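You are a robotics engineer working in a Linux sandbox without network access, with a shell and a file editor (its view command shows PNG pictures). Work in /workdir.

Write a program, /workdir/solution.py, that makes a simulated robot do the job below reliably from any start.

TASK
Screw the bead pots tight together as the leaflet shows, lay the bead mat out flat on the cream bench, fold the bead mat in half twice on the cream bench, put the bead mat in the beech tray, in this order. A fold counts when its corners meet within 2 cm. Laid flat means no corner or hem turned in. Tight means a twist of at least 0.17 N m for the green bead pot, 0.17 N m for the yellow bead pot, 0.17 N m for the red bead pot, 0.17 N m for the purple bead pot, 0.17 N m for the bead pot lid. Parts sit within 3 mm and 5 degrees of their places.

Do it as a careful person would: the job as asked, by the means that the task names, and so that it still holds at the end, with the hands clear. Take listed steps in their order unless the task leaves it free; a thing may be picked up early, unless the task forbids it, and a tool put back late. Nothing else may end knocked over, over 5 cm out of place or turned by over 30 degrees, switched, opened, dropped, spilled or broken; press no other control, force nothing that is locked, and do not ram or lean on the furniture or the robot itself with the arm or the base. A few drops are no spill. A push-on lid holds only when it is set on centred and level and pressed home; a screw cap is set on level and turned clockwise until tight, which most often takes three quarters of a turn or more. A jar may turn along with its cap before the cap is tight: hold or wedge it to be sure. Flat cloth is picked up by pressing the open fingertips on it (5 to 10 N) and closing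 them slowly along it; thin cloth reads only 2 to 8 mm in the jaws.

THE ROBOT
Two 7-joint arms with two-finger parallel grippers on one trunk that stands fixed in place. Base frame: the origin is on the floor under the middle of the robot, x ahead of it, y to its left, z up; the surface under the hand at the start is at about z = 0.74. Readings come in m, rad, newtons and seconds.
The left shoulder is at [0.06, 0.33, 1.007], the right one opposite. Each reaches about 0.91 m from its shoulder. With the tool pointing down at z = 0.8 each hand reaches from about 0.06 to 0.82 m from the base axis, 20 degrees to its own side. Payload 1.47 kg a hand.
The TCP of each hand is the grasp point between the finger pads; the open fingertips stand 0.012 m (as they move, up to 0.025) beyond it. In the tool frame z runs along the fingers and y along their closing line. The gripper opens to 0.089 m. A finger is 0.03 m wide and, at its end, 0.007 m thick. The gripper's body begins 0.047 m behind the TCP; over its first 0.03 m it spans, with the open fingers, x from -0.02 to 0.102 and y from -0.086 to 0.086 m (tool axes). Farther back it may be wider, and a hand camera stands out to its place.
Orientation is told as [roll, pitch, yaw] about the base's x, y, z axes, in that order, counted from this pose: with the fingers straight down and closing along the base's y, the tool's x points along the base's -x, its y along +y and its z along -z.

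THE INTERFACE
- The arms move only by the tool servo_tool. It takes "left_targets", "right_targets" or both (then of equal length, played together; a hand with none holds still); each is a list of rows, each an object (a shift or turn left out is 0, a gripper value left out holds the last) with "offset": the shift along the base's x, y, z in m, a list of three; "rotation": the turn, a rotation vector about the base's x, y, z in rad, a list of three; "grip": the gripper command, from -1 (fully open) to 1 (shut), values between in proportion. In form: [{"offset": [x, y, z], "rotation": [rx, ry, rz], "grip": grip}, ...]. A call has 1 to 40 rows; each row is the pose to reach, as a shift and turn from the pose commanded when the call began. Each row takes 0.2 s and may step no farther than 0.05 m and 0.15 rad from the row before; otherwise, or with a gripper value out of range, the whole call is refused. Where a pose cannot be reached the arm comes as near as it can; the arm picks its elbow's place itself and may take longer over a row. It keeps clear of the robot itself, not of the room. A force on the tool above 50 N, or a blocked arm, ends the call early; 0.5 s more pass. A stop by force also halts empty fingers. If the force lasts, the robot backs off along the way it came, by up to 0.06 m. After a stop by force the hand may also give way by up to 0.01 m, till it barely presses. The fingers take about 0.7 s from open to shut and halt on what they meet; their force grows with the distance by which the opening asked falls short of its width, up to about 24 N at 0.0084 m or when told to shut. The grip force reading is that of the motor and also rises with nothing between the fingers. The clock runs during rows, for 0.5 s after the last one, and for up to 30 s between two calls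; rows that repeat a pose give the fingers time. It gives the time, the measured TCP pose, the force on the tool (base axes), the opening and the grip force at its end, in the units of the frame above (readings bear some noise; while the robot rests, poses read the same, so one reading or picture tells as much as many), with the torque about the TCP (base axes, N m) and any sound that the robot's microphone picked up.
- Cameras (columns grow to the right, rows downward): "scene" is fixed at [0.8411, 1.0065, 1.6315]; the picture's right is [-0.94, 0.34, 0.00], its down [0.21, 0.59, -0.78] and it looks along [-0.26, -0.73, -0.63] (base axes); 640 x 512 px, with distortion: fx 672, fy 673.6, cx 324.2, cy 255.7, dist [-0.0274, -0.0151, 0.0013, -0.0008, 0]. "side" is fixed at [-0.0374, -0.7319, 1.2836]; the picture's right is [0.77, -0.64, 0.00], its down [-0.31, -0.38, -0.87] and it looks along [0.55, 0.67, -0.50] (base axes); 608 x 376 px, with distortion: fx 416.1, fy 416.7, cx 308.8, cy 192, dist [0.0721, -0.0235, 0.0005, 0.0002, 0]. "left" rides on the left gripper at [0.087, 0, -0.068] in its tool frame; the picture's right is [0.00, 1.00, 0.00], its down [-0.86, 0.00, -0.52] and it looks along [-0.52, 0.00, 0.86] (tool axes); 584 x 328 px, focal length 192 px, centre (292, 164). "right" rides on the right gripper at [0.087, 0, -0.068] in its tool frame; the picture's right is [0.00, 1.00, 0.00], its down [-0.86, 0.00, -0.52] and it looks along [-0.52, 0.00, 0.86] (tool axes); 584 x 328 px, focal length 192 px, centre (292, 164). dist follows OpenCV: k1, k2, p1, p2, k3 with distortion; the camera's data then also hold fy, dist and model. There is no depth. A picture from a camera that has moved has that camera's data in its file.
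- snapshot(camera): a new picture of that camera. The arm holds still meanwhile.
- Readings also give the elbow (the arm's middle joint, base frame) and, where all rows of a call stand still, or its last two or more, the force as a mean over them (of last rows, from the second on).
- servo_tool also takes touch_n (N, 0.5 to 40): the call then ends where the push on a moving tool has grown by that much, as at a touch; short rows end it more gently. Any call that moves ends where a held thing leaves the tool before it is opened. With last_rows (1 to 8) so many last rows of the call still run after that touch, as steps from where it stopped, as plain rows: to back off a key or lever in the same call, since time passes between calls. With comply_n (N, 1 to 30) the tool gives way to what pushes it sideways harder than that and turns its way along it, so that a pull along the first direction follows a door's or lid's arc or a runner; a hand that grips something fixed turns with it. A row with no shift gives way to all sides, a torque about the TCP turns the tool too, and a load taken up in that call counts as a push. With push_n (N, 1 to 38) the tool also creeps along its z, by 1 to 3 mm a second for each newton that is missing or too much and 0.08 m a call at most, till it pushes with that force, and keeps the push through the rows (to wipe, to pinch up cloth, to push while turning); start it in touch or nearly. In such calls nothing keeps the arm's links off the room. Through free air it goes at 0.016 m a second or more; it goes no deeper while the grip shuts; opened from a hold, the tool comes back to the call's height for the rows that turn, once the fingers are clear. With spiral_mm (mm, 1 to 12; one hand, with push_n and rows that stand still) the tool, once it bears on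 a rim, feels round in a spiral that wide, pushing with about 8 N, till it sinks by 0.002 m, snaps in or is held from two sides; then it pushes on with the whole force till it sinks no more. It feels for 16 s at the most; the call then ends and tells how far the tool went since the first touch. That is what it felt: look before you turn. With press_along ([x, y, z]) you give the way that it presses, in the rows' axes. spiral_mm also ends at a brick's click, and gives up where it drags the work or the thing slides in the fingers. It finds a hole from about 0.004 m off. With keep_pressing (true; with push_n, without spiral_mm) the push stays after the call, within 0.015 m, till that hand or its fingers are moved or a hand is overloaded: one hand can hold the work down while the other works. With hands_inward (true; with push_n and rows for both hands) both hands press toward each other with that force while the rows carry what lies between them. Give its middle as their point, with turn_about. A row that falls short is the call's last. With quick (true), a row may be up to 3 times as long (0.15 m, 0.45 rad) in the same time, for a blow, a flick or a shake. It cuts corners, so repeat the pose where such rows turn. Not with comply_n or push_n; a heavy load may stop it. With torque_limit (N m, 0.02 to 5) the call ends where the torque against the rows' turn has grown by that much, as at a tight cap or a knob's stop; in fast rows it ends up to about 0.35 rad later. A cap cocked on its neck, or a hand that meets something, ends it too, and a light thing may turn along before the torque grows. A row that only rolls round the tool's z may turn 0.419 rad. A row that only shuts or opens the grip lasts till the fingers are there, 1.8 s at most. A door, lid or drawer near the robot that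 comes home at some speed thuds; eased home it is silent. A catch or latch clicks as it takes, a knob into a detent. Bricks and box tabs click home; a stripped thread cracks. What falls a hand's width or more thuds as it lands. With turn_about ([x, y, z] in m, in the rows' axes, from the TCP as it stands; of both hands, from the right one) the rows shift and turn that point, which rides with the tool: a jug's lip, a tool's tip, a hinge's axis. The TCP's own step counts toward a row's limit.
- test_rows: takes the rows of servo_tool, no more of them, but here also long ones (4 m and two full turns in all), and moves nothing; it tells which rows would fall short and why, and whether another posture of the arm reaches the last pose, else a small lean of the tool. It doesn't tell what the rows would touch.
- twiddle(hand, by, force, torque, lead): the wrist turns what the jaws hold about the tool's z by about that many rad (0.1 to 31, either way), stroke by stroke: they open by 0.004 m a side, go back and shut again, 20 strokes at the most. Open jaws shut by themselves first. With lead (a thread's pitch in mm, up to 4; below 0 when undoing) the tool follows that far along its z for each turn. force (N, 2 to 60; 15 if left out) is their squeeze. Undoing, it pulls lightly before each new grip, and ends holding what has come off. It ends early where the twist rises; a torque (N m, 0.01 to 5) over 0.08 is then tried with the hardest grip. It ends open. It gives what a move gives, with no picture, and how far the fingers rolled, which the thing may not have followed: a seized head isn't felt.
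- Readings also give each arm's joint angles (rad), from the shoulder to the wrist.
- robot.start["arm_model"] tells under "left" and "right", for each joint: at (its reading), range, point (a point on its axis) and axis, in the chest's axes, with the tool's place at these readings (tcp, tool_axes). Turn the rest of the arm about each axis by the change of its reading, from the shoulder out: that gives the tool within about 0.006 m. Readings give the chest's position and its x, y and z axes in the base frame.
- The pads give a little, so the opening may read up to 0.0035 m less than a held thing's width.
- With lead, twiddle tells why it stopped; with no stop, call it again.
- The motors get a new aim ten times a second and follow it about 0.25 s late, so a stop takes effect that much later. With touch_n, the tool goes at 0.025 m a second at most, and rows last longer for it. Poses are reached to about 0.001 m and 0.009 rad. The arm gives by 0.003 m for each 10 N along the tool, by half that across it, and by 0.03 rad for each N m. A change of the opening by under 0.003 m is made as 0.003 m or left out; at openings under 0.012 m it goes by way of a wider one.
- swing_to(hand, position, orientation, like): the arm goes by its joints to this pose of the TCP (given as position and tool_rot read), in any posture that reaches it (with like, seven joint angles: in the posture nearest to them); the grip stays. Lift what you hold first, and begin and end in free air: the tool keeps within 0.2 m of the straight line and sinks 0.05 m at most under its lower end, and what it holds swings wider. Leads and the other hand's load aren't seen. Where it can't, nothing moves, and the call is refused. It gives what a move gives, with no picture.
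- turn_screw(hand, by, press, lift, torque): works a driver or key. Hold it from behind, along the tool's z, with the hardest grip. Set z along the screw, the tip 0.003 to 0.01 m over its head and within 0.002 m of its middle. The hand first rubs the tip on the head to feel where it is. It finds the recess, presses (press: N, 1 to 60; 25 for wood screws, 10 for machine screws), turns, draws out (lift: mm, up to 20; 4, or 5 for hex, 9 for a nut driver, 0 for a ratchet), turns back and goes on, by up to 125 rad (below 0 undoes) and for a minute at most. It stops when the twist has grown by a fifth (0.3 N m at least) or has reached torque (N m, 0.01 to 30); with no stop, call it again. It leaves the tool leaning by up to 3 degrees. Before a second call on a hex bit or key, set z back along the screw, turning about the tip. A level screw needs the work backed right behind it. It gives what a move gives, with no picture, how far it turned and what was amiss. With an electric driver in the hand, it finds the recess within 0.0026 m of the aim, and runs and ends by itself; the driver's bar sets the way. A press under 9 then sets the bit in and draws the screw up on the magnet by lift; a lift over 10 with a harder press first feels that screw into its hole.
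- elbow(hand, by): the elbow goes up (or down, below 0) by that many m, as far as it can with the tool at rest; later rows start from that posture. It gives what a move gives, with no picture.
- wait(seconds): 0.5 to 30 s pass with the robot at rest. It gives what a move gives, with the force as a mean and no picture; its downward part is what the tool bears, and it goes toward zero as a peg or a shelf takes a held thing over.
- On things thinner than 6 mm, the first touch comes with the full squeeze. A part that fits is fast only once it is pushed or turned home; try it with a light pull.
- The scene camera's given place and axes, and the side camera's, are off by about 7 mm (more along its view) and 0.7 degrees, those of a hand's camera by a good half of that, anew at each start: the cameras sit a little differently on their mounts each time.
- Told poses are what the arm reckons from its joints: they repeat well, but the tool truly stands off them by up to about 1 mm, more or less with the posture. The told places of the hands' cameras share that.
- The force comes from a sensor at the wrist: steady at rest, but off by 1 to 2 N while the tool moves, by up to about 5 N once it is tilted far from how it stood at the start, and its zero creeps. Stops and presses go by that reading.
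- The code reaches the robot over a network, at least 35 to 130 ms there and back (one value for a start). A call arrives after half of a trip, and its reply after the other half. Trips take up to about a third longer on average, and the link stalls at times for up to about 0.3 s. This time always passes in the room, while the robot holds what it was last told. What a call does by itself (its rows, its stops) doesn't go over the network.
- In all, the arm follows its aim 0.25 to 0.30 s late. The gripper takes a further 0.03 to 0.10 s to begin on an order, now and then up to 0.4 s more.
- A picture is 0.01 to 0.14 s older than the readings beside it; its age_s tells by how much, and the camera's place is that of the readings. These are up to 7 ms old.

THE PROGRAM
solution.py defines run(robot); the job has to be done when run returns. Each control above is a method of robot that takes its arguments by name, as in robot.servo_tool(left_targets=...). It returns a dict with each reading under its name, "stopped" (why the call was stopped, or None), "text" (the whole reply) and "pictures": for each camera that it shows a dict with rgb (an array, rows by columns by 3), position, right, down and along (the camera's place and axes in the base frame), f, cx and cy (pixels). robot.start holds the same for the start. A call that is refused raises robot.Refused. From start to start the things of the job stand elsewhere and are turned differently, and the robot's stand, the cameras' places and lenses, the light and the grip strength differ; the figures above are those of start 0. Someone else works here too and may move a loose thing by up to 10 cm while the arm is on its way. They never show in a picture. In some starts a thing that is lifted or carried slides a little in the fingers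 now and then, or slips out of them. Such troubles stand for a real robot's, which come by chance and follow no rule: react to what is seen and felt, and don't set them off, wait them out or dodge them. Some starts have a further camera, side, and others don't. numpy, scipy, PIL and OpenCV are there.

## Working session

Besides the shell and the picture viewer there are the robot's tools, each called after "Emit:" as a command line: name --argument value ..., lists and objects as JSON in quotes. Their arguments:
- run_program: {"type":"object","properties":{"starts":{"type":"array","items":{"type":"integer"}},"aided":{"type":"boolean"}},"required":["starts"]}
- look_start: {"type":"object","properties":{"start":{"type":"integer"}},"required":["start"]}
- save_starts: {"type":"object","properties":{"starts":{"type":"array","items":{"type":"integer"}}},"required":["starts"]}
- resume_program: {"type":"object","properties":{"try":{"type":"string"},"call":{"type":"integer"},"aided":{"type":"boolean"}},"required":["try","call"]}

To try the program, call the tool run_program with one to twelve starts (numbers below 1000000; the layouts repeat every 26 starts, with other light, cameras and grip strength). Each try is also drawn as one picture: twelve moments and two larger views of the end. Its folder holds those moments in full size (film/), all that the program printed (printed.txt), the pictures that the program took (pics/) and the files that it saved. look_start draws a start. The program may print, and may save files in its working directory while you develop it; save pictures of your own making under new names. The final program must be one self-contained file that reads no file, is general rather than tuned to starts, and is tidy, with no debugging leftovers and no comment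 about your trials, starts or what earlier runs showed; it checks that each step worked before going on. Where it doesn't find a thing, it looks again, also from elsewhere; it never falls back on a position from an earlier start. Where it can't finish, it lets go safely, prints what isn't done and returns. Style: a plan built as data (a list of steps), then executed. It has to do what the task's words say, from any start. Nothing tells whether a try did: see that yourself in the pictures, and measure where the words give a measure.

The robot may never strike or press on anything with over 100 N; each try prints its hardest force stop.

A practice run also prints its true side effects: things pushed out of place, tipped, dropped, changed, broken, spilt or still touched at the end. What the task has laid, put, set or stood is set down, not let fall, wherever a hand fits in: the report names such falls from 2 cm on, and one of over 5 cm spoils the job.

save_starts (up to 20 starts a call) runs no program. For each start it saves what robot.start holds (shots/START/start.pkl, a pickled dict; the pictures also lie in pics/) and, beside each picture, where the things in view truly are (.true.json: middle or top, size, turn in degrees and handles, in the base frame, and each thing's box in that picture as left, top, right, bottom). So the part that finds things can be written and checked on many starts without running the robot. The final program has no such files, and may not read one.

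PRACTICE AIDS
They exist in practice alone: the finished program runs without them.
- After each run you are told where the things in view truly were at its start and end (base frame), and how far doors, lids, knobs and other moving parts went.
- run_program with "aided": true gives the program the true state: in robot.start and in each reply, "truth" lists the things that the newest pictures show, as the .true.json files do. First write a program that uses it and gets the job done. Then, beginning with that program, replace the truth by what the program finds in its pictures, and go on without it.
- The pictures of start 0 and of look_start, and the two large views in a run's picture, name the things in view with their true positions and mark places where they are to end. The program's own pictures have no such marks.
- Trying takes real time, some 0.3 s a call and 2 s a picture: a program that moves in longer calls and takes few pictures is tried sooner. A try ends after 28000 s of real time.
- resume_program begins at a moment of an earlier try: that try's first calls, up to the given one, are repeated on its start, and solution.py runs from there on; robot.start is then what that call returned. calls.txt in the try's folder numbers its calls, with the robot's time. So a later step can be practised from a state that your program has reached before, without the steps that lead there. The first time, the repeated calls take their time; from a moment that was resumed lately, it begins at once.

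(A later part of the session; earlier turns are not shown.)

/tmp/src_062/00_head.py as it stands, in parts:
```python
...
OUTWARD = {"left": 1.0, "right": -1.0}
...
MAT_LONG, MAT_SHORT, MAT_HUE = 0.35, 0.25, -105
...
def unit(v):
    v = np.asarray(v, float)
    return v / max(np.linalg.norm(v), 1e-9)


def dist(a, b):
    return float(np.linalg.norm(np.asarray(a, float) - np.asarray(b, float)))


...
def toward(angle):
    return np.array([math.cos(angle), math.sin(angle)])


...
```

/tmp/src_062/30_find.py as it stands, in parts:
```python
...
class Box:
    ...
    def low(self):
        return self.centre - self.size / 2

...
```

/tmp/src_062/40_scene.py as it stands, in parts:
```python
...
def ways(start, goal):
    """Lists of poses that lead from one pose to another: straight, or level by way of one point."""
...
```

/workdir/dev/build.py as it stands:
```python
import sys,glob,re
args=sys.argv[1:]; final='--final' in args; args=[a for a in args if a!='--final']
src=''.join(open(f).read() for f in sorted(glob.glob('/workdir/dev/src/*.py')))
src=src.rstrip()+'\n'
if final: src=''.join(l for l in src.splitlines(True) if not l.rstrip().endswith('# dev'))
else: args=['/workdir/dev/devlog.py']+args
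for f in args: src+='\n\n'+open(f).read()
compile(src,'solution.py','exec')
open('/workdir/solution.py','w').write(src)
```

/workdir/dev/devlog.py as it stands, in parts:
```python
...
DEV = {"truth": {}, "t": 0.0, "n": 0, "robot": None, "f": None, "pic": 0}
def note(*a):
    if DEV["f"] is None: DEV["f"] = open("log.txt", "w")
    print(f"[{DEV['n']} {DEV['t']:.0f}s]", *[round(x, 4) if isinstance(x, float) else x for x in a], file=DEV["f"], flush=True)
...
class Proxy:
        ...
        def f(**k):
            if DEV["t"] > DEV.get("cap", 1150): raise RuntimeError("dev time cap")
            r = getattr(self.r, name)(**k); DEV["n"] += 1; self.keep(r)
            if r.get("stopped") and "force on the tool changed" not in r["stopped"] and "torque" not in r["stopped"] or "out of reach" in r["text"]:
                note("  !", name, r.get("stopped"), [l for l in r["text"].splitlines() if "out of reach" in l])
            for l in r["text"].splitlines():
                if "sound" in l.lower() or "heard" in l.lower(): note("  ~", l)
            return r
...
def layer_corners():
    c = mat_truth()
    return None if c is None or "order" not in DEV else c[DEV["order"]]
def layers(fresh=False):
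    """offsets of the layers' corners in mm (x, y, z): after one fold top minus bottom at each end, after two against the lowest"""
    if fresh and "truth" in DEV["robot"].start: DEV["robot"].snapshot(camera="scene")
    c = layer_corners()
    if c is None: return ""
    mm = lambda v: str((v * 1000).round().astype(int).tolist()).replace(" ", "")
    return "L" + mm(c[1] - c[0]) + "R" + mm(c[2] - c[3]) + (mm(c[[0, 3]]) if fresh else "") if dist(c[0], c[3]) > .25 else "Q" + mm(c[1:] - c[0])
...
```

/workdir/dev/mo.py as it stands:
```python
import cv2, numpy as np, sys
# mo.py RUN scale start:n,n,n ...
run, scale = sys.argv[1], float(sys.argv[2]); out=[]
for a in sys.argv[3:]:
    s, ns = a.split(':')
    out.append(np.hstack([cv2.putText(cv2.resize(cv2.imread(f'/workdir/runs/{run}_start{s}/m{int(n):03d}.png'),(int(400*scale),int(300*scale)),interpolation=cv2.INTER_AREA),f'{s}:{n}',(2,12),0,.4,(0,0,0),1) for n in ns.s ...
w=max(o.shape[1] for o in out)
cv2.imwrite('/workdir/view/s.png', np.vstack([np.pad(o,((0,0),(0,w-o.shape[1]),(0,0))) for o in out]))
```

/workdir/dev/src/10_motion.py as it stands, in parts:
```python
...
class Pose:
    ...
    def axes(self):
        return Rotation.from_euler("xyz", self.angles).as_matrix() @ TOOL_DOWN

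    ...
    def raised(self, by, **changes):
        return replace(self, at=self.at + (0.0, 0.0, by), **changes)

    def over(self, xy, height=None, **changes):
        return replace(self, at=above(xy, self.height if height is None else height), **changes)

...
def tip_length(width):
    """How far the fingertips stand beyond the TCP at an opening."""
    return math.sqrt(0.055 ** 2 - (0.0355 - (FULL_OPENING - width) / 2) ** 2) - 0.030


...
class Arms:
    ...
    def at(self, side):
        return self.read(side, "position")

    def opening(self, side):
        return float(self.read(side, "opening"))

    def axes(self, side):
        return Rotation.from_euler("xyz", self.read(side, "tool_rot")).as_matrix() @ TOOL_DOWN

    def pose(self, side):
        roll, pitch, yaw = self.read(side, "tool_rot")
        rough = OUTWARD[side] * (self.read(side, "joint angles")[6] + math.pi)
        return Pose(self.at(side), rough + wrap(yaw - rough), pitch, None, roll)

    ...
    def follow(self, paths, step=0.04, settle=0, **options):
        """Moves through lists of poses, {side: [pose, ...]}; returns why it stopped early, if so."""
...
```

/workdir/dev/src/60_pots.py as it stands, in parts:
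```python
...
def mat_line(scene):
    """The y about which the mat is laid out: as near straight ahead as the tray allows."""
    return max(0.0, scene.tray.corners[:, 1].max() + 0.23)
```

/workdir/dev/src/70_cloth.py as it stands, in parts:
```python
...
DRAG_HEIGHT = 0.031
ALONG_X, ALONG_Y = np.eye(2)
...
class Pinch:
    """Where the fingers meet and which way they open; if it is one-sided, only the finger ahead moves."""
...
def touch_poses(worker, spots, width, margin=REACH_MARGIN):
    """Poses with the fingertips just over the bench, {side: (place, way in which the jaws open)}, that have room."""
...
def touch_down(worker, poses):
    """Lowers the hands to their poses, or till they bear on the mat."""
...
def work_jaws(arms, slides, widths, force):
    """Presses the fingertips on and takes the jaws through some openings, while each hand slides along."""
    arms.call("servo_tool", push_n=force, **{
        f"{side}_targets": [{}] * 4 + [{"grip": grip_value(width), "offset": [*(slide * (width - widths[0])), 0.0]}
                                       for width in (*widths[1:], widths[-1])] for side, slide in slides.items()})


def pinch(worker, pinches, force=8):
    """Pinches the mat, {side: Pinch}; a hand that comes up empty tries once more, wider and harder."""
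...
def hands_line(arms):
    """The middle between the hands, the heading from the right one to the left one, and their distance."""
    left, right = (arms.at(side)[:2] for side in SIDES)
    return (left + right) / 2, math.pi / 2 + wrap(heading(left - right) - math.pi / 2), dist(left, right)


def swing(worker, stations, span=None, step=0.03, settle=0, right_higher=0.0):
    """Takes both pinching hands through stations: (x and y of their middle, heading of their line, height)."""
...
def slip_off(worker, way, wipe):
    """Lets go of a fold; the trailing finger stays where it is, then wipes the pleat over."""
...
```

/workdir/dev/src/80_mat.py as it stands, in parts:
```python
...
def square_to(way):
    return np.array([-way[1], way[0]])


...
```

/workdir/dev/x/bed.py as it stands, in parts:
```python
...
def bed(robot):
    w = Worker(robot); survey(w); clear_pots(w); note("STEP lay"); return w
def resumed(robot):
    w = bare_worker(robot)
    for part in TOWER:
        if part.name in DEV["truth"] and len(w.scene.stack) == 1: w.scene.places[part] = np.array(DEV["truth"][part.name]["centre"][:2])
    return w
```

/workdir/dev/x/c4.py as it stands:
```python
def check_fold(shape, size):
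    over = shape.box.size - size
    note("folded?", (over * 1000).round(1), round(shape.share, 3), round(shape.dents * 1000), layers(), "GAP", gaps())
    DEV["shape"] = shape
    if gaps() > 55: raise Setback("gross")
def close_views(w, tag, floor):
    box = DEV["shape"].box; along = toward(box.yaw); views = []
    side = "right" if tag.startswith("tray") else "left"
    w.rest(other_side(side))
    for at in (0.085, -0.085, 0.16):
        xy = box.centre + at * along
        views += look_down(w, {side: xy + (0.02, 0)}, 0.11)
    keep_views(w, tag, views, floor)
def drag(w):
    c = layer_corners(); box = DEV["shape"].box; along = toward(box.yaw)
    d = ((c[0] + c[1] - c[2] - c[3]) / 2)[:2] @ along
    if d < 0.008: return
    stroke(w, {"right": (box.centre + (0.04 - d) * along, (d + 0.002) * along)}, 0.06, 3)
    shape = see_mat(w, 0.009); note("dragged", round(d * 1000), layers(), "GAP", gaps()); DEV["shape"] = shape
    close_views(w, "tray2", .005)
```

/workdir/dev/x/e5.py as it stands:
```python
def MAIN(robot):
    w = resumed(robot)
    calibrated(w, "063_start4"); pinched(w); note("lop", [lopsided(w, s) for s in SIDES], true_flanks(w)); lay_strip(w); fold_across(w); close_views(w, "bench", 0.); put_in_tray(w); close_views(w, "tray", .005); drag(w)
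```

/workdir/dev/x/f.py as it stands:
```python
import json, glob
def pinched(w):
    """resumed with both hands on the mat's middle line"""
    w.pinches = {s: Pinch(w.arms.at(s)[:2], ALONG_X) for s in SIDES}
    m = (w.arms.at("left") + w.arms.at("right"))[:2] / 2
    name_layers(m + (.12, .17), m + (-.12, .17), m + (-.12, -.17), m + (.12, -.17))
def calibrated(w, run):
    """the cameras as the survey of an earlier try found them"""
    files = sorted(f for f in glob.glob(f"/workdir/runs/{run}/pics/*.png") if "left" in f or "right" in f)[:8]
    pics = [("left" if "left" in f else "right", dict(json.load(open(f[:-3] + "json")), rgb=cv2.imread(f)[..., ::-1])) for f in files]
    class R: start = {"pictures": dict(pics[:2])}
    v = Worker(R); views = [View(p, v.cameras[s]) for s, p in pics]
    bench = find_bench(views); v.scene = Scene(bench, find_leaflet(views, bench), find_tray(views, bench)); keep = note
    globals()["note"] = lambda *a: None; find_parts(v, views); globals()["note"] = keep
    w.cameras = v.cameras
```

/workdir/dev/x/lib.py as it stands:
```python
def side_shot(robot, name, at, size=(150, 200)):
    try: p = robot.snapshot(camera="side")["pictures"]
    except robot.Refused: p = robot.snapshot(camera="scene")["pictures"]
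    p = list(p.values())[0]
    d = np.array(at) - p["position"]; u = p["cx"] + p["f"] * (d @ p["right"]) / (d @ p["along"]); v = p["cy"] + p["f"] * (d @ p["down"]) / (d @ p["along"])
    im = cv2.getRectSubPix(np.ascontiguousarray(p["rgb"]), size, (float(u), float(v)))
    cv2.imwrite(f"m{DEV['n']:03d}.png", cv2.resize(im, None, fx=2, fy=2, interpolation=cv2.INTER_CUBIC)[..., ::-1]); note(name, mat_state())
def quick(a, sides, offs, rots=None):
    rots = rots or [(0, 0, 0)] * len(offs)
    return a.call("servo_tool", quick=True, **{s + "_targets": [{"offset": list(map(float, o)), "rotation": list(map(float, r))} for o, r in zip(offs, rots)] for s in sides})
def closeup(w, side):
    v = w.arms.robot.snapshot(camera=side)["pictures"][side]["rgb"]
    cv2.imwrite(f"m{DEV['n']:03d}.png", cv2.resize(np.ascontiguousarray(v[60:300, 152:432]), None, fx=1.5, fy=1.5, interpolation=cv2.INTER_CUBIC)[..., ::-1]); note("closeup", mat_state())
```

```bash
cd /workdir/dev; for f in e1 e2 e3 a1 a2 a3 a4 e4; do echo "## $f"; cut -c1-200 x/$f.py; done
```

```text
## e1
def MAIN(robot):
    w = bare_worker(robot); a = w.arms
    for s in SIDES: a.raise_elbow(s)
    sh = see_mat(w, (.41, .06))
    def pull(i, j, far=.035):
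        c = mat_truth()[:, :2]; m = c.mean(0); S = {}; Y = {}
        if c[i][1] < c[j][1]: i, j = j, i
        for s, k, o in (("left", i, j), ("right", j, i)):
            p = c[k] + unit(m - c[k]) * .02; d = unit(unit(c[k] - c[o]) + .5 * unit(c[k] - m))
            S[s] = (p, p + d * far); Y[s] = nearest_yaw(s, p, heading(d), OUTWARD[s] * 1.5)
        stroke(w, S, Y)
        return see_mat(w, m)
    pull(0, 1); pull(3, 2); pull(0, 2); pull(1, 3)
## e2
def MAIN(robot):
    w = bare_worker(robot); a = w.arms; x0 = w.scene.bench.low[0]
    c = mat_truth()[:, :2]; L, R = (c[0] + c[3]) / 2, (c[1] + c[2]) / 2; u = unit(L - R); acr = heading(u) - math.pi / 2
    G = {"left": Pinch(L - u * .02, acr), "right": Pinch(R + u * .02, acr)}
    Y = {s: nearest_yaw(s, G[s].xy, acr, OUTWARD[s] * 1.57) for s in SIDES}
    pinch(w, G, Y); span = dist(a.at("left"), a.at("right"))
    a.follow({s: [a.pose(s).raised(.14)] for s in SIDES}, step=.025)
    n = np.array([1., 0])
    drag_down(a, {s: np.array([x0 + .06, .03 + OUTWARD[s] * (span + .002) / 2]) for s in SIDES}, {s: OUTWARD[s] * math.pi / 2 for s in SIDES}, n, .125, .22)
    wipe_off(a, SIDES, n)
    sh = see_mat(w, (x0 + .22, .03))
    box = cv2.minAreaRect(sh.rim.astype(np.float32)); note(box)
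    m = np.array(box[0]); ang = math.radians(box[2] + (90 if box[1][1] > box[1][0] else 0))
    w.rest("left")
    y = nearest_yaw("right", m, ang, 0 - 1.)
    pinch(w, {"right": Pinch(m, ang, .06)}, {"right": y}, 9)
    a.go("right", a.pose("right").raised(.19), step=.025)
    n = np.array([0, -1.])
    drag_down(a, {"right": np.array([x0 + .2, .2])}, {"right": round(y / math.pi) * math.pi}, n, .175, .3, .033)
    wipe_off(a, ["right"], n)
    sh = see_mat(w, (x0 + .2, -.01))
## e3
def MAIN(robot):
    w = bare_worker(robot); a = w.arms; x0 = w.scene.bench.low[0]
    sh = Shape([w.look(s) for s in SIDES], Grid((.2, -.3), (.62, .3), .002)); w.rest("left")
    n = np.array([0, -1.]); front = (sh.rim @ n).max(); m = sh.centre + n * (front - sh.centre @ n)
    note("spine", m)
    y = 0.
    pinch(w, {"right": Pinch(m - n * .012, heading(n), .05)}, {"right": y}, 8)
    note("held", mat_state(True))
    end = w.scene.tray.centre + n * .075
    p = a.pose("right")
    a.go("right", p.over(p.at[:2] + n * .04, .09), p.over(end - n * .1, .09), step=.02); side_shot(robot, "over", above(end - n * .15, .05))
    a.go("right", p.over(end - n * .02, .045), p.over(end, .037), step=.015, settle=1); side_shot(robot, "in", above(end - n * .1, .03))
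    a.grip("right", .025); a.go("right", a.pose("right").raised(.08), step=.02)
    sh = see_mat(w, w.scene.tray.centre + (0, .13), ["right"])
## a1
def MAIN(robot):
    w = bare_worker(robot); a = w.arms
    sides = [s for s in SIDES if 0.001 < a.opening(s) < 0.015]
    at = np.mean([a.at(s) for s in sides], 0) - (0, 0, .17)
    side_shot(robot, "start", at)
    a.call("wait", seconds=3); side_shot(robot, "waited", at)
    Z = (0, 0, 0)
    quick(a, sides, [(0, 0, .12), Z] * 3 + [Z] * 2); side_shot(robot, "vertical", at)
    quick(a, sides, [(.07, 0, 0), (-.07, 0, 0)] * 3 + [Z] * 3); side_shot(robot, "x fast", at)
    quick(a, sides, [(0, 0, 0), (.12, 0, .04), (0, 0, 0), (-.12, 0, .04)] * 2 + [Z] * 3); side_shot(robot, "x slow", at)
    quick(a, sides, [(0, 0, .14), (0, 0, .14), Z, Z] * 3); side_shot(robot, "vertical 2", at)
    note([a.opening(s) for s in sides])
## a2
def MAIN(robot):
    w = bare_worker(robot); a = w.arms
    P = {s: a.pose(s) for s in SIDES}; mid = (P["left"].at + P["right"].at) / 2; at = mid - (0, 0, .1)
    note(P)
    def to(dy, dz, name):
        a.follow({s: [replace(P[s], at=mid + OUTWARD[s] * np.array([0, dy / 2, dz / 2]) + (0, 0, abs(dz) / 2))] for s in SIDES}, step=.03, settle=3); side_shot(robot, name, at)
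    span = dist(P["left"].at, P["right"].at) - .005
    to(.17, -.22, "right high"); to(span, 0, "back")
    to(.17, 0, "slack"); to(span, 0, "back")
    to(.17, .22, "left high"); to(span, 0, "back")
## a3
def MAIN(robot):
    w = resumed(robot); a = w.arms; w.pinches["left"] = Pinch(0, 0)
    c = mat_truth()[:, :2]
    along, inward = unit(c[2] - c[3]), unit(c[0] - c[3])
    g = Pinch(c[3] + .03 * along + .010 * inward, -along, .028, True)
    P = touch_poses(w, {"right": (g.xy + g.slide * g.width, g.across)}, g.width)
    bring_hands(w, {"right": P["right"].raised(.07)})
    a.go("right", P["right"], step=.02, settle=1); closeup(w, "right")
    work_jaws(a, {"right": g.slide}, np.linspace(g.width, 0, 8), 8); note(a.at("right"), a.opening("right")); closeup(w, "right")
    w.pinches["right"] = g
    for h in (.06, .08):
        a.go("right", a.pose("right").raised(h), step=.015, settle=1); closeup(w, "right")
    hang_by_two(w, np.array([w.scene.bench.low[0], 0]), .285, .09); closeup(w, "right")
    side_shot(robot, "hung", above((.39, 0), .15))
## a4
def MAIN(robot):
    w = resumed(robot); a = w.arms
    sh = see_mat(w); c = mat_truth()[:, :2]; k = sh.corners[1]; out = unit(unit(sh.corners[1] - sh.corners[0]) + unit(sh.corners[1] - sh.corners[2]))
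    note(k, out)
    P = touch_poses(w, {"right": (k - .045 * out, out)}, 0.0)["right"]
    look = P.over(k - .02 * toward(P.yaw), .07)
    bring_hands(w, {"right": P.raised(.07)}); a.go("right", look, settle=1); closeup(w, "right")
    a.go("right", P.raised(.04), P.raised(-.0005), step=.02, settle=1); note(a.pose("right").height, a.read("right", "ft_force"))
    a.go("right", P.raised(-.0005).over(k + .01 * out), step=.008, settle=1); closeup(w, "right")
    a.go("right", a.pose("right").raised(.04), look, settle=1); closeup(w, "right")
    a.go("right", P.raised(.04).over(k - .03 * out), P.over(k - .03 * out).raised(-.0005), step=.02, settle=1)
    a.go("right", P.raised(-.0005).over(k + .0 * out), step=.008, settle=1)
    a.rows("right", [{}] * 30, push_n=10); closeup(w, "right")
    a.go("right", a.pose("right").raised(.04), look, settle=1); closeup(w, "right")
## e4
def MAIN(robot):
    w = resumed(robot)
    for act in (near_lay, near_lay, flip, near_lay):
        shape = see_mat(w); lies_flat(w.scene, shape)
        note("ACT", act.__name__); take(w, *long_side(shape, False)); act(w)
    lies_flat(w.scene, see_mat(w))
```

```bash
cd /workdir/dev; cat x/f.py; cat src/10_motion.py
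```

```text
import json, glob
def pinched(w):
    """resumed with both hands on the mat's middle line"""
    w.pinches = {s: Pinch(w.arms.at(s)[:2], ALONG_X) for s in SIDES}
    m = (w.arms.at("left") + w.arms.at("right"))[:2] / 2
    name_layers(m + (.12, .17), m + (-.12, .17), m + (-.12, -.17), m + (.12, -.17))
def calibrated(w, run):
    """the cameras as the survey of an earlier try found them"""
    files = sorted(f for f in glob.glob(f"/workdir/runs/{run}/pics/*.png") if "left" in f or "right" in f)[:8]
    pics = [("left" if "left" in f else "right", dict(json.load(open(f[:-3] + "json")), rgb=cv2.imread(f)[..., ::-1])) for f in files]
    class R: start = {"pictures": dict(pics[:2])}
    v = Worker(R); views = [View(p, v.cameras[s]) for s, p in pics]
    bench = find_bench(views); v.scene = Scene(bench, find_leaflet(views, bench), find_tray(views, bench)); keep = note
    globals()["note"] = lambda *a: None; find_parts(v, views); globals()["note"] = keep
    w.cameras = v.cameras
# ---------------------------------------------------------------- moving the arms

TOOL_DOWN = np.diag([-1.0, 1.0, -1.0])
REACH_MARGIN = 0.012
USUAL_POSTURE = {"left": [1.3, -0.45, -0.9, 2.2, -0.4, 1.2, -2.55], "right": [1.2, -0.25, -0.7, 2.2, -0.2, 1.2, -2.55]}


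@dataclass(frozen=True)
class Pose:
    """A place of the TCP. Yaw is not wrapped; a positive pitch raises the hand's camera."""
    at: np.ndarray
    yaw: float
    pitch: float = 0.0
    width: float = None
    roll: float = 0.0

    @property
    def angles(self):
        return np.array([self.roll, self.pitch, self.yaw])

    @property
    def axes(self):
        return Rotation.from_euler("xyz", self.angles).as_matrix() @ TOOL_DOWN

    @property
    def height(self):
        return float(self.at[2] - BENCH_Z)

    def raised(self, by, **changes):
        return replace(self, at=self.at + (0.0, 0.0, by), **changes)

    def over(self, xy, height=None, **changes):
        return replace(self, at=above(xy, self.height if height is None else height), **changes)

    def steps_to(self, goal, step, turn):
        roll, _, yaw = goal.angles - self.angles
        steepest = max(abs(math.sin(pose.pitch)) for pose in (self, goal))
        angle = math.sqrt(dist(self.angles, goal.angles) ** 2 + 2 * abs(roll * yaw) * steepest)
        return max(1, math.ceil(dist(self.at, goal.at) / step), math.ceil(angle / turn))

    def blend(self, goal, count):
        """Evenly spaced poses on the way to the goal, which is the last of them."""
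        shares = np.arange(1, count + 1)[:, None] / count
        return [Pose(at, yaw, pitch, goal.width, roll) for at, (roll, pitch, yaw) in
                zip(self.at + shares * (goal.at - self.at), self.angles + shares * (goal.angles - self.angles))]


def tip_length(width):
    """How far the fingertips stand beyond the TCP at an opening."""
    return math.sqrt(0.055 ** 2 - (0.0355 - (FULL_OPENING - width) / 2) ** 2) - 0.030


def grip_value(width):
    return float(np.clip(1 - 2 * width / FULL_OPENING, -1, 1))


def spare_reach(side, at, along=(0.0, 0.0, -1.0)):
    """How much the arm could still stretch with the TCP at a point (or points) and the fingers along a line."""
    along = np.asarray(along)
    out = at - 0.247 * along - SHOULDER[side]
    across = out - (out * along).sum(-1, keepdims=True) * along
    across /= np.maximum(np.linalg.norm(across, axis=-1, keepdims=True), 1e-6)
    return 0.645 - np.linalg.norm(out - 0.076 * across, axis=-1)


def reaches(side, *poses, margin=REACH_MARGIN):
    return all(spare_reach(side, pose.at, pose.axes[:, 2]) > margin for pose in poses)


def leaned(side, pose, margin=REACH_MARGIN):
    """An upright pose, with the fingers leaning away from the shoulder as far as the reach demands."""
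    ahead = toward(bearing(side, pose.at) - pose.yaw)
    for lean in np.sin(np.arange(0.0, 1.1, 0.05)):
        roll = math.asin(lean * ahead[1])
        leaning = replace(pose, roll=roll, pitch=-math.asin(lean * ahead[0] / math.cos(roll)))
        if reaches(side, leaning, margin=margin):
            break
    return leaning


def bearing(side, xy):
    return heading(np.asarray(xy)[:2] - SHOULDER[side][:2])


def yaw_range(side, xy):
    """The yaws that the wrist takes with ease over a place, lowest first."""
    ahead = bearing(side, xy)
    ends = ahead + OUTWARD[side] * np.array([0.0, 5.5])
    return float(ends.min()), float(ends.max())


def yaws_like(side, xy, yaw, period=math.tau):
    low, high = yaw_range(side, xy)
    first = low + (yaw - low) % period
    return [float(y) for y in np.arange(first, high + 1e-9, period)]


class Arms:
    """The robot's controls in terms of absolute poses."""

    def __init__(self, robot):
        self.robot = robot
        self.now = robot.start

    def call(self, control, **arguments):
        """Runs a control; returns why it ended early, if it did."""
        self.now = getattr(self.robot, control)(**arguments)
        return self.now["stopped"] or ("out of reach" if "out of reach" in self.now["text"] else None)

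    def read(self, side, name):
        return np.array(self.now[f"{side}_{name}"], float)

    def at(self, side):
        return self.read(side, "position")

    def opening(self, side):
        return float(self.read(side, "opening"))

    def axes(self, side):
        return Rotation.from_euler("xyz", self.read(side, "tool_rot")).as_matrix() @ TOOL_DOWN

    def pose(self, side):
        roll, pitch, yaw = self.read(side, "tool_rot")
        rough = OUTWARD[side] * (self.read(side, "joint angles")[6] + math.pi)
        return Pose(self.at(side), rough + wrap(yaw - rough), pitch, None, roll)

    def sampled(self, paths, step):
        """The paths of one or both hands, cut into rows of equal count."""
        last = {side: self.pose(side) for side in paths}
        rows = {side: [] for side in paths}
        for leg in zip(*paths.values()):
            goals = dict(zip(paths, leg))
            count = max(last[side].steps_to(goal, step, 0.135) for side, goal in goals.items())
            for side, goal in goals.items():
                rows[side] += last[side].blend(goal, count)
            last = goals
        return rows

    def follow(self, paths, step=0.04, settle=0, **options):
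        """Moves through lists of poses, {side: [pose, ...]}; returns why it stopped early, if so."""
        rows = {side: poses + poses[-1:] * settle for side, poses in self.sampled(paths, step).items()}
        origin = {side: (self.at(side), self.axes(side)) for side in rows}
        while any(rows.values()):
            count = min(self.rows_in_call(poses, origin[side][1]) for side, poses in rows.items())
            targets = {f"{side}_targets": [self.row(pose, *origin[side]) for pose in poses[:count]]
                       for side, poses in rows.items()}
            stopped = self.call("servo_tool", **targets, **options)
            origin = {side: (poses[count - 1].at, poses[count - 1].axes) for side, poses in rows.items()}
            rows = {side: poses[count:] for side, poses in rows.items()}
            if stopped:
                return stopped
        return None

    @staticmethod
    def rows_in_call(poses, axes):
        turns = [Rotation.from_matrix(pose.axes @ axes.T).magnitude() for pose in poses[:40]]
        return next((i for i, turn in enumerate(turns) if turn > 2.95), len(turns))

    @staticmethod
    def row(pose, at, axes):
        row = {"offset": (pose.at - at).tolist(),
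               "rotation": Rotation.from_matrix(pose.axes @ axes.T).as_rotvec().tolist()}
        if pose.width is not None:
            row["grip"] = grip_value(pose.width)
        return row

    def persist(self, paths, step, settle=0, upright=True):
        """Follows paths; where an arm falls short it goes on with its fingers leaning farther, and at last unturned."""
        for margin in (REACH_MARGIN, 0.035, 0.06, 0.08):
            leader = next(iter(paths))
            stations = [self.at(leader), *(pose.at for pose in paths[leader])]
            stopped = self.follow({side: [leaned(side, pose, margin) if upright else pose for pose in poses]
                                   for side, poses in paths.items()}, step, settle)
            if stopped != "out of reach":
                return stopped
            if all(dist(self.at(side), poses[-1].at) < 0.012 for side, poses in paths.items()):
                return None
            leg = np.argmin([dist(a, self.at(leader)) + dist(self.at(leader), b) - dist(a, b)
                             for a, b in zip(stations, stations[1:])])
            paths = {side: [replace(pose, yaw=self.pose(side).yaw) if margin > REACH_MARGIN else pose
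                            for pose in poses[leg:]] for side, poses in paths.items()}
        return stopped

    def go(self, side, *poses, **options):
        return self.follow({side: list(poses)}, **options)

    def go_exactly(self, side, pose, step=0.02):
        stopped = self.go(side, pose, step=step, settle=1)
        if not stopped and dist(self.at(side), pose.at) > 0.0005:
            stopped = self.go(side, pose, settle=1)
        return stopped

    def rows(self, side, rows, **options):
        return self.call("servo_tool", **{f"{side}_targets": rows}, **options)

    def grip(self, side, width):
        self.rows(side, [{"grip": grip_value(width)}])
        return self.opening(side)

    def roll(self, angles, step=0.4, settle=0, **options):
        """Turns upright tools on the spot, {side: angle}, anticlockwise from above if positive."""
        count = max(1, math.ceil(max(map(abs, angles.values())) / step))
        shares = np.minimum(np.arange(1, count + settle + 1) / count, 1)
        return self.call("servo_tool", **{f"{side}_targets": [{"rotation": [0, 0, angle * share]} for share in shares]
                                          for side, angle in angles.items()}, **options)

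    def weigh(self, side):
        """The downward pull on a hand at rest."""
        self.rows(side, [{}] * 4)
        return -float(self.read(side, "ft_force")[2])

    def awkward(self, side):
        """Whether the arm stands mirrored or with its elbow locked straight."""
        joints = self.read(side, "joint angles")
        return joints[3] < 0.25 or abs(wrap(joints[0] - USUAL_POSTURE[side][0])) > 1.9

    def raise_elbow(self, side):
        """Lifts the elbow if it has sagged to one side of the line from the shoulder to the hand."""
        ahead = toward(bearing(side, self.at(side) - 0.247 * self.axes(side)[:, 2]))
        elbow = self.read(side, "elbow") - SHOULDER[side]
        if abs(ahead[0] * elbow[1] - ahead[1] * elbow[0]) > 0.14:
            note("   elbow", side, self.read(side, "elbow"), self.read(side, "joint angles"))  # dev
            self.call("elbow", hand=side, by=max(0.28 - elbow[2], 0.02))
            note("   elbow", side, self.read(side, "elbow"), self.read(side, "joint angles"))  # dev

    def resettle(self, side, at):
        self.call("swing_to", hand=side, position=list(at), orientation=[0.0, 0.0, 0.0], like=USUAL_POSTURE[side])

    def ease(self, side):
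        """Takes a push back, so that the arm no longer springs."""
        for _ in range(3):
            if self.read(side, "ft_force")[2] > 2.5:
                self.rows(side, [{}] * 3, push_n=1)
```

```bash
cd /workdir/dev; cat src/50_worker.py; cat src/35_shape.py
```

```text
# ---------------------------------------------------------------- the worker

def other_side(side):
    return SIDES[1 - SIDES.index(side)]


class Worker:
    """The robot together with what it has learnt of the scene."""

    def __init__(self, robot):
        self.arms = Arms(robot)
        self.cameras = {side: Camera(robot.start["pictures"][side]) for side in SIDES}
        self.sightings, self.landmarks = [], {}
        self.scene = None
        self.hang = dict.fromkeys(SIDES, 0.0)
        self.pinches = {}
        self.trailing = np.zeros(2)

    def look(self, side):
        view = View(self.arms.robot.snapshot(camera=side)["pictures"][side], self.cameras[side])
        if self.scene:
            view.hide(leaflet_corners(self.scene.leaflet))
        return view

    def balls(self, side):
        return hand_balls([self.arms.pose(side)], self.arms.opening(side), self.hang[side])[0]

    def travel(self, side, goal, settle=1):
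        """Moves a hand through free air; returns why it stopped early, if it did."""
        arms = self.arms
        width = max(arms.opening(side), goal.width or 0.0)
        way = route(self.scene, side, arms.pose(side), goal, width, self.hang[side], self.balls(other_side(side)))
        if way is None:
            raise Trouble(f"the {side} hand finds no free way")
        note("travel", side, [(p.at.round(3).tolist(), round(p.yaw, 1)) for p in way])  # dev
        way = [replace(pose, width=goal.width) for pose in way]
        stopped = arms.go(side, *way, step=0.04 - 0.05 * math.sqrt(self.hang[side]), settle=settle)
        if stopped == "out of reach" and arms.awkward(side) and not self.hang[side]:
            arms.resettle(side, self.rest_pose(side).at)
        note("   travel end", arms.read(side, "elbow"), arms.read(side, "joint angles"))  # dev
        if not self.hang[side]:
            arms.raise_elbow(side)
        return stopped

    def rest_pose(self, side):
        outward = OUTWARD[side]
        aside = np.clip(outward * self.scene.bench.centre[1] + 0.55, 0.15, 0.6)
        return Pose(above((0.3, outward * aside), 0.23), outward * 0.9, width=FULL_OPENING)

    def rest(self, side):
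        if dist(self.arms.at(side), self.rest_pose(side).at) > 0.03:
            self.travel(side, self.rest_pose(side), settle=0)

    def outline(self, view, part, guess):
        return Outline(view, self.scene.stack_of(part), guess)

    def outline_place(self, view, part, guess, reach=0.012):
        """The exact place of a part, or of the tower, that stands near a guess, or None."""
        xy, contrast = self.outline(view, part, guess).fit(reach)
        DEV["n"] > 13 and note("   fit", part.name, contrast)  # dev
        return xy if contrast > 0.17 and np.abs(xy - guess).max() < reach else None

    def add_sighting(self, view, part, xy):
        landmark = self.landmarks.setdefault(part, len(self.sightings))
        self.sightings.append(Sighting(view, landmark, xy, *self.outline(view, part, xy).stretches(xy)))

    def calibrate(self):
        if self.sightings:
            places = calibrate(list(self.cameras.values()), self.sightings)
            self.scene.places.update({part: places[landmark] for part, landmark in self.landmarks.items()})

    def moved(self, part, xy=None):
        """Notes a part's new place, or that it has none."""
        self.landmarks.pop(part, None)
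        self.scene.places.pop(part, None)
        if xy is not None:
            self.scene.places[part] = np.array(xy[:2])

    def recognise(self, views, part, grid):
        free = (self.scene.leaflet.outside(grid.points) > 0.01) & (self.scene.bench.outside(grid.points) < -0.012)
        return spot(views, self.scene.stack_of(part), grid, free)

    def keep_track(self, view, part):
        """Notes it if a view shows that a part was moved; returns how surely it shows the part."""
        last = self.scene.places[part]
        xy, sure = self.recognise([view], part, Grid.around(last, 0.16, 0.003))
        if dist(xy, last) > 0.03 and sure > 0.6:
            note("moved", part.name, last, xy, sure)  # dev
            self.moved(part, xy)
        return (xy, sure) if dist(xy, self.scene.places[part]) < 0.03 else (last, 0.0)

    def locate(self, side, part, close=False):
        """Looks at a part from where the hand is and keeps track of its neighbours; returns its place or None."""
        view = self.look(side)
        for neighbour, xy in list(self.scene.places.items()):
            if neighbour is not part and dist(xy, self.arms.at(side)[:2]) < 0.2:
                self.keep_track(view, neighbour)
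        for neighbour, xy in self.scene.places.items():
            if dist(xy, view.origin[:2]) < dist(self.scene.places[part], view.origin[:2]):
                view.hide(can_corners(xy, self.scene.height(neighbour)))
        if self.hang[side]:
            view.hide(can_corners(self.arms.at(side)[:2], 0.02) + (0, 0, self.arms.pose(side).height - self.hang[side]))
        xy = self.outline_place(view, part, self.scene.places[part], 0.009) if close else None
        if xy is None and not self.hang[side]:
            rough, sure = self.keep_track(view, part)
            xy = self.outline_place(view, part, rough, 0.014) if sure > 0.42 else None
        if xy is None:
            return None
        if dist(xy, self.scene.places[part]) > 0.005:
            self.moved(part, xy)
        self.add_sighting(view, part, xy)
        self.calibrate()
        self.scene.places[part] = self.outline(view, part, xy).fit(0.004)[0]
        return self.scene.places[part]

    def lookouts(self):
        """Poses from which the hands, between them, see the whole bench."""
        near, middle = self.scene.bench.low[0], self.scene.bench.centre[1]
        for forward, aside in ((0.2, 0.3), (0.2, 0.0), (0.2, -0.3), (0.36, 0.42), (0.36, -0.42), (0.08, 0.12)):
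            xy = np.array([near + forward, middle + aside])
            side = "left" if xy[1] > -0.02 else "right"
            while not reaches(side, Pose(above(xy, 0.22), 0.0)):
                xy += 0.02 * unit(SHOULDER[side][:2] - xy)
            yield side, Pose(above(xy, 0.22), bearing(side, xy) + OUTWARD[side] * 0.1, 0.15, FULL_OPENING)

    def search(self, part):
        """Looks round the bench till a part is seen."""
        for side in SIDES:
            if self.arms.pose(side).height < 0.2:
                self.arms.go(side, self.arms.pose(side).over(self.arms.at(side), 0.21))
        views, grid = [], Grid(self.scene.bench.low, self.scene.bench.high, 0.003)
        for side, pose in self.lookouts():
            self.rest(other_side(side))
            self.travel(side, pose)
            views.append(self.look(side))
            xy, sure = self.recognise(views, part, grid)
            note("search", part.name, xy, sure)  # dev
            if sure > 0.62:
                break
        if sure < 0.35:
            raise Trouble(f"the {part.name} is nowhere to be seen")
        self.moved(part, xy)

    def map_mat(self, views):
        """Notes where the heaped mat lies."""
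        scene = self.scene
        covered = fused(views, scene.grid, mat_share, 0.02)[0] > 0.45
        if BLUE in scene.places:
            covered &= np.linalg.norm(scene.grid.points - scene.places[BLUE], axis=-1) > 0.036
        scene.note_mat(largest_patch(covered & (scene.leaflet.outside(scene.grid.points) > 0)))


def survey(worker):
    """Looks over the bench from several sides, finds the things and calibrates the hands' cameras."""
    arms = worker.arms
    views = [View(arms.robot.start["pictures"][side], worker.cameras[side]) for side in SIDES]
    middle = (arms.at("left")[1] + arms.at("right")[1]) / 2 - 0.04
    for side in SIDES:
        if arms.awkward(side):
            arms.resettle(side, arms.at(side) + (-0.03, OUTWARD[side] * 0.08, 0.05))
    for shift in (0.0, 0.08, -0.08):
        arms.follow({side: [Pose(above((0.42, middle + shift + OUTWARD[side] * 0.3), 0.27), 0.0, 0.25, FULL_OPENING)]
                     for side in SIDES}, settle=1)
        views += [worker.look(side) for side in SIDES]
        arms.follow({side: [Pose(above((0.47, middle + shift - 0.04 + OUTWARD[side] * 0.2), 0.17), OUTWARD[side] * 0.8)]
                     for side in SIDES})
        for turn in (2.2, 1.7):
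            arms.roll({side: OUTWARD[side] * turn for side in SIDES}, settle=1)
            views += [worker.look(side) for side in SIDES]
        arms.roll({side: OUTWARD[side] * -2.9 for side in SIDES})
        bench = find_bench(views)
        leaflet, tray = (find(views, bench) if bench else None for find in (find_leaflet, find_tray))
        if leaflet and tray:
            break
    else:
        raise Trouble("the bench, the leaflet or the tray is not to be seen")
    worker.scene = Scene(bench, leaflet, tray)
    find_parts(worker, views)
    for part in TOWER:
        if part not in worker.scene.places:
            worker.search(part)


def find_parts(worker, views):
    """Notes where some views show the pots, the lid and the mat."""
    bench = worker.scene.bench
    for view in views:
        view.hide(leaflet_corners(worker.scene.leaflet))
    for part in TOWER:
        xy, sure = worker.recognise(views, part, Grid(bench.low, bench.high, 0.003))
        note("survey", part.name, xy, sure, off(part, xy))  # dev
        if sure > 0.45:
            worker.moved(part, xy)
            for view in views:
                if (exact := worker.outline_place(view, part, xy)) is not None:
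                    worker.add_sighting(view, part, exact)
    worker.calibrate()
    worker.map_mat(views)


# ---------------------------------------------------------------- the mat's outline

@dataclass(frozen=True)
class Tip:
    """A corner of the mat's outline, with the two ways in which the outline leaves it."""
    xy: np.ndarray
    arms: np.ndarray

    @property
    def inward(self):
        return unit(self.arms.sum(0))

    @property
    def angle(self):
        return math.acos(np.clip(self.arms[0] @ self.arms[1], -1, 1))

    def arms_toward(self, xy):
        """The arms, that one first which points more nearly at a place."""
        return self.arms[np.argsort(-self.arms @ (xy - self.xy))]


class Shape:
    """The mat's outline on the bench, from the cells that it covers in every view."""

    def __init__(self, views, grid, height=0.002):
        points = above(grid.points, height)
        share = np.min([np.where(view.sample(view.clear, points) > 0.99, view.sample(mat_share(view), points), np.inf)
                        for view in views], axis=0)
        self.grid, self.unseen = grid, np.isinf(share)
        covered = cv2.GaussianBlur(np.where(self.unseen, 0, share).astype(np.float32), (0, 0), 0.7) > 0.5
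        self.mask = ndimage.binary_fill_holes(largest_patch(covered))
        self.share = self.mask.sum() * grid.cell ** 2 / (MAT_LONG * MAT_SHORT)
        contours = cv2.findContours(self.mask.astype(np.uint8), cv2.RETR_EXTERNAL, cv2.CHAIN_APPROX_NONE)[0]
        self.rim = grid.place(contours[0][:, 0, ::-1]) if contours else np.zeros((1, 2))

    @property
    def found(self):
        return self.share > 0.1

    @property
    def whole(self):
        """Whether the views show the mat and all of its rim."""
        return self.found and (ndimage.binary_dilation(self.mask, iterations=2) & self.unseen).sum() < 12

    @property
    def centre(self):
        return self.grid.points[self.mask].mean(0)

    @property
    def box(self):
        """The least rectangle about the outline; its longer side comes first and points to the left."""
        centre, size, degrees = cv2.minAreaRect(self.rim.astype(np.float32))
        return Box(np.array(centre), np.sort(size)[::-1], math.radians(degrees + 90 * (size[1] > size[0])) % math.pi)

    @property
    def corners(self):
        """The outermost points toward the box's corners: near left, near right, far right and far left."""
        local = self.box.local(self.rim)
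        return self.rim[[np.argmax(local @ signs) for signs in ((1, 1), (-1, 1), (-1, -1), (1, -1))]]

    @property
    def lacks(self):
        """By how much the sides are shorter than the mat's: near, right, far and left."""
        return np.tile((MAT_LONG, MAT_SHORT), 2) - np.linalg.norm(self.corners - np.roll(self.corners, -1, 0), axis=1)

    @property
    def dents(self):
        """How far the outline strays from the straight lines between its corners."""
        quad = self.corners.astype(np.float32)
        return max(abs(cv2.pointPolygonTest(quad, tuple(point), True)) for point in self.rim)

    @property
    def blunt(self):
        """Which of the corners are not sharp, as one is that is turned in."""
        sharp = self.tips(widest=1.95)
        return np.array([not any(dist(tip.xy, corner) < 0.01 for tip in sharp) for corner in self.corners])

    def tips(self, span=0.03, widest=2.3):
        """The outline's corners, the sharpest first."""
        count = round(span / self.grid.cell / 1.1)
        ahead, behind = (np.roll(self.rim, shift, 0) - self.rim for shift in (-count, count))
        angles = (np.arctan2(*behind.T[::-1]) - np.arctan2(*ahead.T[::-1])) % math.tau
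        if cv2.contourArea(self.rim.astype(np.float32), oriented=True) < 0:
            angles = math.tau - angles
        angles = ndimage.gaussian_filter1d(angles, 1.0, mode="wrap")
        sharpest = (angles == ndimage.minimum_filter1d(angles, 2 * count - 1, mode="wrap")) & (angles < widest)
        return [Tip(self.rim[i], np.array([unit(ahead[i]), unit(behind[i])]))
                for i in sorted(np.flatnonzero(sharpest), key=lambda i: angles[i])]


def largest_patch(mask):
    labels, count = ndimage.label(mask)
    return labels == 1 + np.argmax(np.bincount(labels.ravel(), minlength=2)[1:]) if count else mask
```

```bash
cd /workdir/dev; cat > x/g.py <<'E'
def lay_plain(w, ahead=0.235):
    """the strip wholly on the bench"""
    s = w.scene; middle, a0, _ = hands_line(w.arms); y = mat_line(s); x0 = s.bench.low[0]
    swing(w, [(*middle, a0, 0.18), (x0 - .045, y, math.pi / 2, 0.19), (x0 - .045, y, math.pi / 2, 0.1),
              (x0 + .055, y, math.pi / 2, DRAG_HEIGHT + .012), (x0 + ahead, y, math.pi / 2, DRAG_HEIGHT)], step=.025, settle=1)
    slip_off(w, ALONG_X, 0.02); note("strip", layers(True))
def ends(w):
    DEV["robot"].snapshot(camera="scene"); c = layer_corners()[:, :2]
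    along = unit(c[0] + c[1] - c[2] - c[3]); n = -square_to(along); out = {}
    for s, pair in (("left", c[[0, 1]]), ("right", c[[3, 2]])):
        o = OUTWARD[s] * along
        out[s] = ((pair @ o).max() * o + (pair @ n).min() * n, o, n)
    return out
def trial(w, specs, width=.05, force=8, lift=.07, pics=False):
    """specs {side: (edge, lateral, beyond, mover, roll)}: mover 1 the outer finger moves, 0 both, -1 the inner one"""
    a = w.arms; E = ends(w); spots, slides, ways = {}, {}, {}
    for s, (edge, lateral, beyond, mover, roll) in specs.items():
        k, o, n = E[s]
        if edge == "end": way = o; centre = k + lateral * n + (beyond - width / 2) * way
        elif edge == "open": way = -n; centre = k - lateral * o + (beyond - width / 2) * way
        else: way = unit(o + n); centre = k + lateral * unit(n - o)
        spots[s] = (centre, way); slides[s] = way / 2 * mover; ways[s] = way
    poses = touch_poses(w, spots, width)
    for s in poses:
        p = poses[s]; sign = np.sign(toward(p.yaw + math.pi / 2) @ ways[s]); roll = specs[s][4]
        q = replace(p, roll=p.roll - sign * roll)
        poses[s] = replace(q, at=p.at + tip_length(width) * (p.axes[:, 2] - q.axes[:, 2]) + (0, 0, width / 2 * abs(math.sin(roll))))
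    touch_down(w, poses)
    work_jaws(a, slides, np.linspace(width, 0, 9), force)
    if pics:
        for s in specs: closeup(w, s)
    hs = {s: a.pose(s) for s in specs}
    a.follow({s: [hs[s].raised(.012), hs[s].raised(lift).over(hs[s].at[:2] - .02 * E[s][1])] for s in specs}, step=.015, settle=1)
    DEV["robot"].snapshot(camera="scene"); c = layer_corners()
    for s in specs:
        i, j = (0, 1) if s == "left" else (3, 2)
        note("TRIAL", s, specs[s], width, force, "open", round(a.opening(s) * 1000, 1), "z bottom/top", (c[[i, j], 2] * 1000).round().tolist(), "apart", round(dist(c[i], c[j]) * 1000))
        if pics: closeup(w, s)
    a.follow({s: [hs[s].raised(.003)] for s in specs}, step=.02)
    work_jaws(a, slides, np.linspace(0, width, 7), 4)
    a.follow({s: [a.pose(s).raised(.07)] for s in specs}, step=.03); note("after", layers(True))
def relay(w):
    E = ends(w)
    pinch(w, {s: Pinch(k - .02 * o + (MAT_SHORT / 2 - .012) * n, n, .04) for s, (k, o, n) in E.items()})
    lay_plain(w)
E
cat > ex.sh <<'E'
#!/bin/bash
# ex.sh 'python statement': a resumed experiment
cd /workdir/dev; printf 'def MAIN(robot):\n    w = resumed(robot)\n    %s\n' "$1" > x/e5.py; python3 build.py x/lib.py x/bed.py x/f.py x/c4.py x/g.py x/e5.py
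E
./ex.sh 'pinched(w); lay_plain(w); trial(w, {"left": ("end", .035, .006, 1, 0.), "right": ("end", .035, .006, 1, .12)}, pics=True); trial(w, {"left": ("open", .07, .006, 0, 0.), "right": ("open", .07, .006, 1, .06)}, force=16, pics=True)'
```

```text
(no output)
```

Emit:
resume_program --try "063_start4" --call 226 --aided true

```text
start 4: the program ran to its end; ended at 500 s after 41 calls; force stops 0; side effects: none; picture: runs/068_start4/film.png
truly, at the start (base frame, m): blue bead pot middle [0.572, 0.007, 0.756], turned 175.0 degrees; green bead pot middle [0.719, -0.16, 0.756], turned -52.0 degrees; yellow bead pot middle [0.727, -0.063, 0.756], turned -70.0 degrees; red bead pot middle [0.604, 0.11, 0.756], turned 15.0 degrees; purple bead pot middle [0.552, -0.066, 0.756], turned 10.0 degrees; bead pot lid middle [0.767, 0.317, 0.747], turned 141.0 degrees; bead mat middle [0.5, 0.252, 0.756], its own corners [[0.497, 0.38, 0.765], [0.536, 0.26, 0.755], [0.409, 0.133, 0.781], [0.587, 0.322, 0.741]], 34% lying open; cream bench top [0.687, -0.04, 0.74], turned -90.0 degrees; beech tray top [0.586, -0.394, 0.745], turned -72.0 degrees; beech tray middle [0.586, -0.394, 0.752], turned -72.0 degrees
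truly, at the end (base frame, m): blue bead pot middle [0.662, -0.624, 0.756], turned 135.0 degrees; green bead pot middle [0.602, -0.624, 0.756], turned -81.0 degrees; yellow bead pot middle [0.535, -0.623, 0.756], turned -124.0 degrees; purple bead pot middle [0.695, 0.531, 0.756], turned -6.0 degrees; bead pot lid middle [0.569, 0.515, 0.747], turned 146.0 degrees; bead mat middle [0.547, 0.032, 0.746], its own corners [[0.501, 0.195, 0.762], [0.521, -0.11, 0.775], [0.495, -0.135, 0.751], [0.455, 0.163, 0.763]], 45% lying open; cream bench top [0.687, -0.04, 0.74], turned -90.0 degrees; beech tray top [0.586, -0.394, 0.745], turned -72.0 degrees; beech tray middle [0.586, -0.394, 0.752], turned -72.0 degrees; bead pot leaflet middle [0.881, -0.04, 0.873], turned -90.0 degrees
```

```bash
cd /workdir/dev; cat last.sh; ./last.sh 'TRIAL|after|strip|Error|!|closeup' 170
```

```text
#!/bin/bash
cd /workdir/runs; d=$(ls -d [0-9]* | sort | tail -1); echo $d; grep -Ev "travel|${1:-elbow}" $d/log.txt | sed 's/d01,23,03,12,02,13//; s/, /,/g; s/np.float64//g; s/  */ /g' | cut -c1-${2:-160}
068_start4
[41 500s] END B[662,-624,16]/0 top[0,0]/0 open 0.45 top 35 [306,301,56,43,330,281] [[501,195,22],[521,-110,35],[495,-135,11],[455,163,23]] GAP 56 cpu 0.8765
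```

```bash
cd /workdir/dev; ./last.sh xxx 170; ls ../runs/068_start4; rm -f ../view/s.png; python3 mo.py 068 0.8 4:$(ls ../runs/068_start4 | grep -oP '(?<=^m)\d+' | head -4 | paste -sd,) 4:$(ls ../runs/068_start4 | grep -oP '(?<=^m)\d+' | tail -4 | paste -sd,)
```

```text
068_start4
[6 451s] strip L[30,11,0]R[-2,10,13][[496,168,6],[517,-183,3]]
[13 464s] closeup open 0.44 top 33 [275,278,16,10,278,275] [[531,133,22],[511,-141,15],[513,-144,6],[519,133,33]]
[14 464s] closeup open 0.44 top 33 [275,278,16,10,278,275] [[531,133,22],[511,-141,15],[513,-144,6],[519,133,33]]
[16 467s] TRIAL left ('end',0.035,0.006,1,0.0) 0.05 8 open 2.8 z bottom/top [88.0,90.0] apart 23
[17 467s] closeup open 0.39 top 90 [225,236,23,18,238,223] [[529,115,90],[513,-109,83],[511,-121,70],[506,114,88]]
[17 467s] TRIAL right ('end',0.035,0.006,1,0.12) 0.05 8 open 2.0 z bottom/top [70.0,83.0] apart 17
[18 467s] closeup open 0.39 top 90 [225,236,23,18,238,223] [[529,115,90],[513,-109,83],[511,-121,70],[506,114,88]]
[22 473s] after L[51,-12,30]R[-7,16,6][[482,201,3],[511,-146,11]]
[30 491s] closeup open 0.4 top 42 [292,265,33,24,294,262] [[504,186,29],[557,-101,35],[538,-106,22],[506,156,42]]
[31 491s] closeup open 0.4 top 42 [292,265,33,24,294,262] [[504,186,29],[557,-101,35],[538,-106,22],[506,156,42]]
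[33 494s] TRIAL left ('open',0.07,0.006,0,0.0) 0.05 16 open 2.8 z bottom/top [99.0,57.0] apart 51
[34 494s] closeup open 0.31 top 99 [269,239,51,24,264,242] [[512,176,57],[561,-87,89],[543,-86,73],[503,148,99]]
[34 494s] TRIAL right ('open',0.07,0.006,1,0.06) 0.05 16 open 6.4 z bottom/top [73.0,89.0] apart 24
[35 494s] closeup open 0.31 top 99 [269,239,51,24,264,242] [[512,176,57],[561,-87,89],[543,-86,73],[503,148,99]]
[39 500s] after L[46,32,-1]R[26,25,24][[455,163,23],[495,-135,11]]
[41 500s] END B[662,-624,16]/0 top[0,0]/0 open 0.45 top 35 [306,301,56,43,330,281] [[501,195,22],[521,-110,35],[495,-135,11],[455,163,23]] GAP 56 cpu 0.8765
calls.txt
film
film.png
log.txt
m013.png
m014.png
m017.png
m018.png
m030.png
m031.png
m034.png
m035.png
pics
printed.txt
solution.py
```

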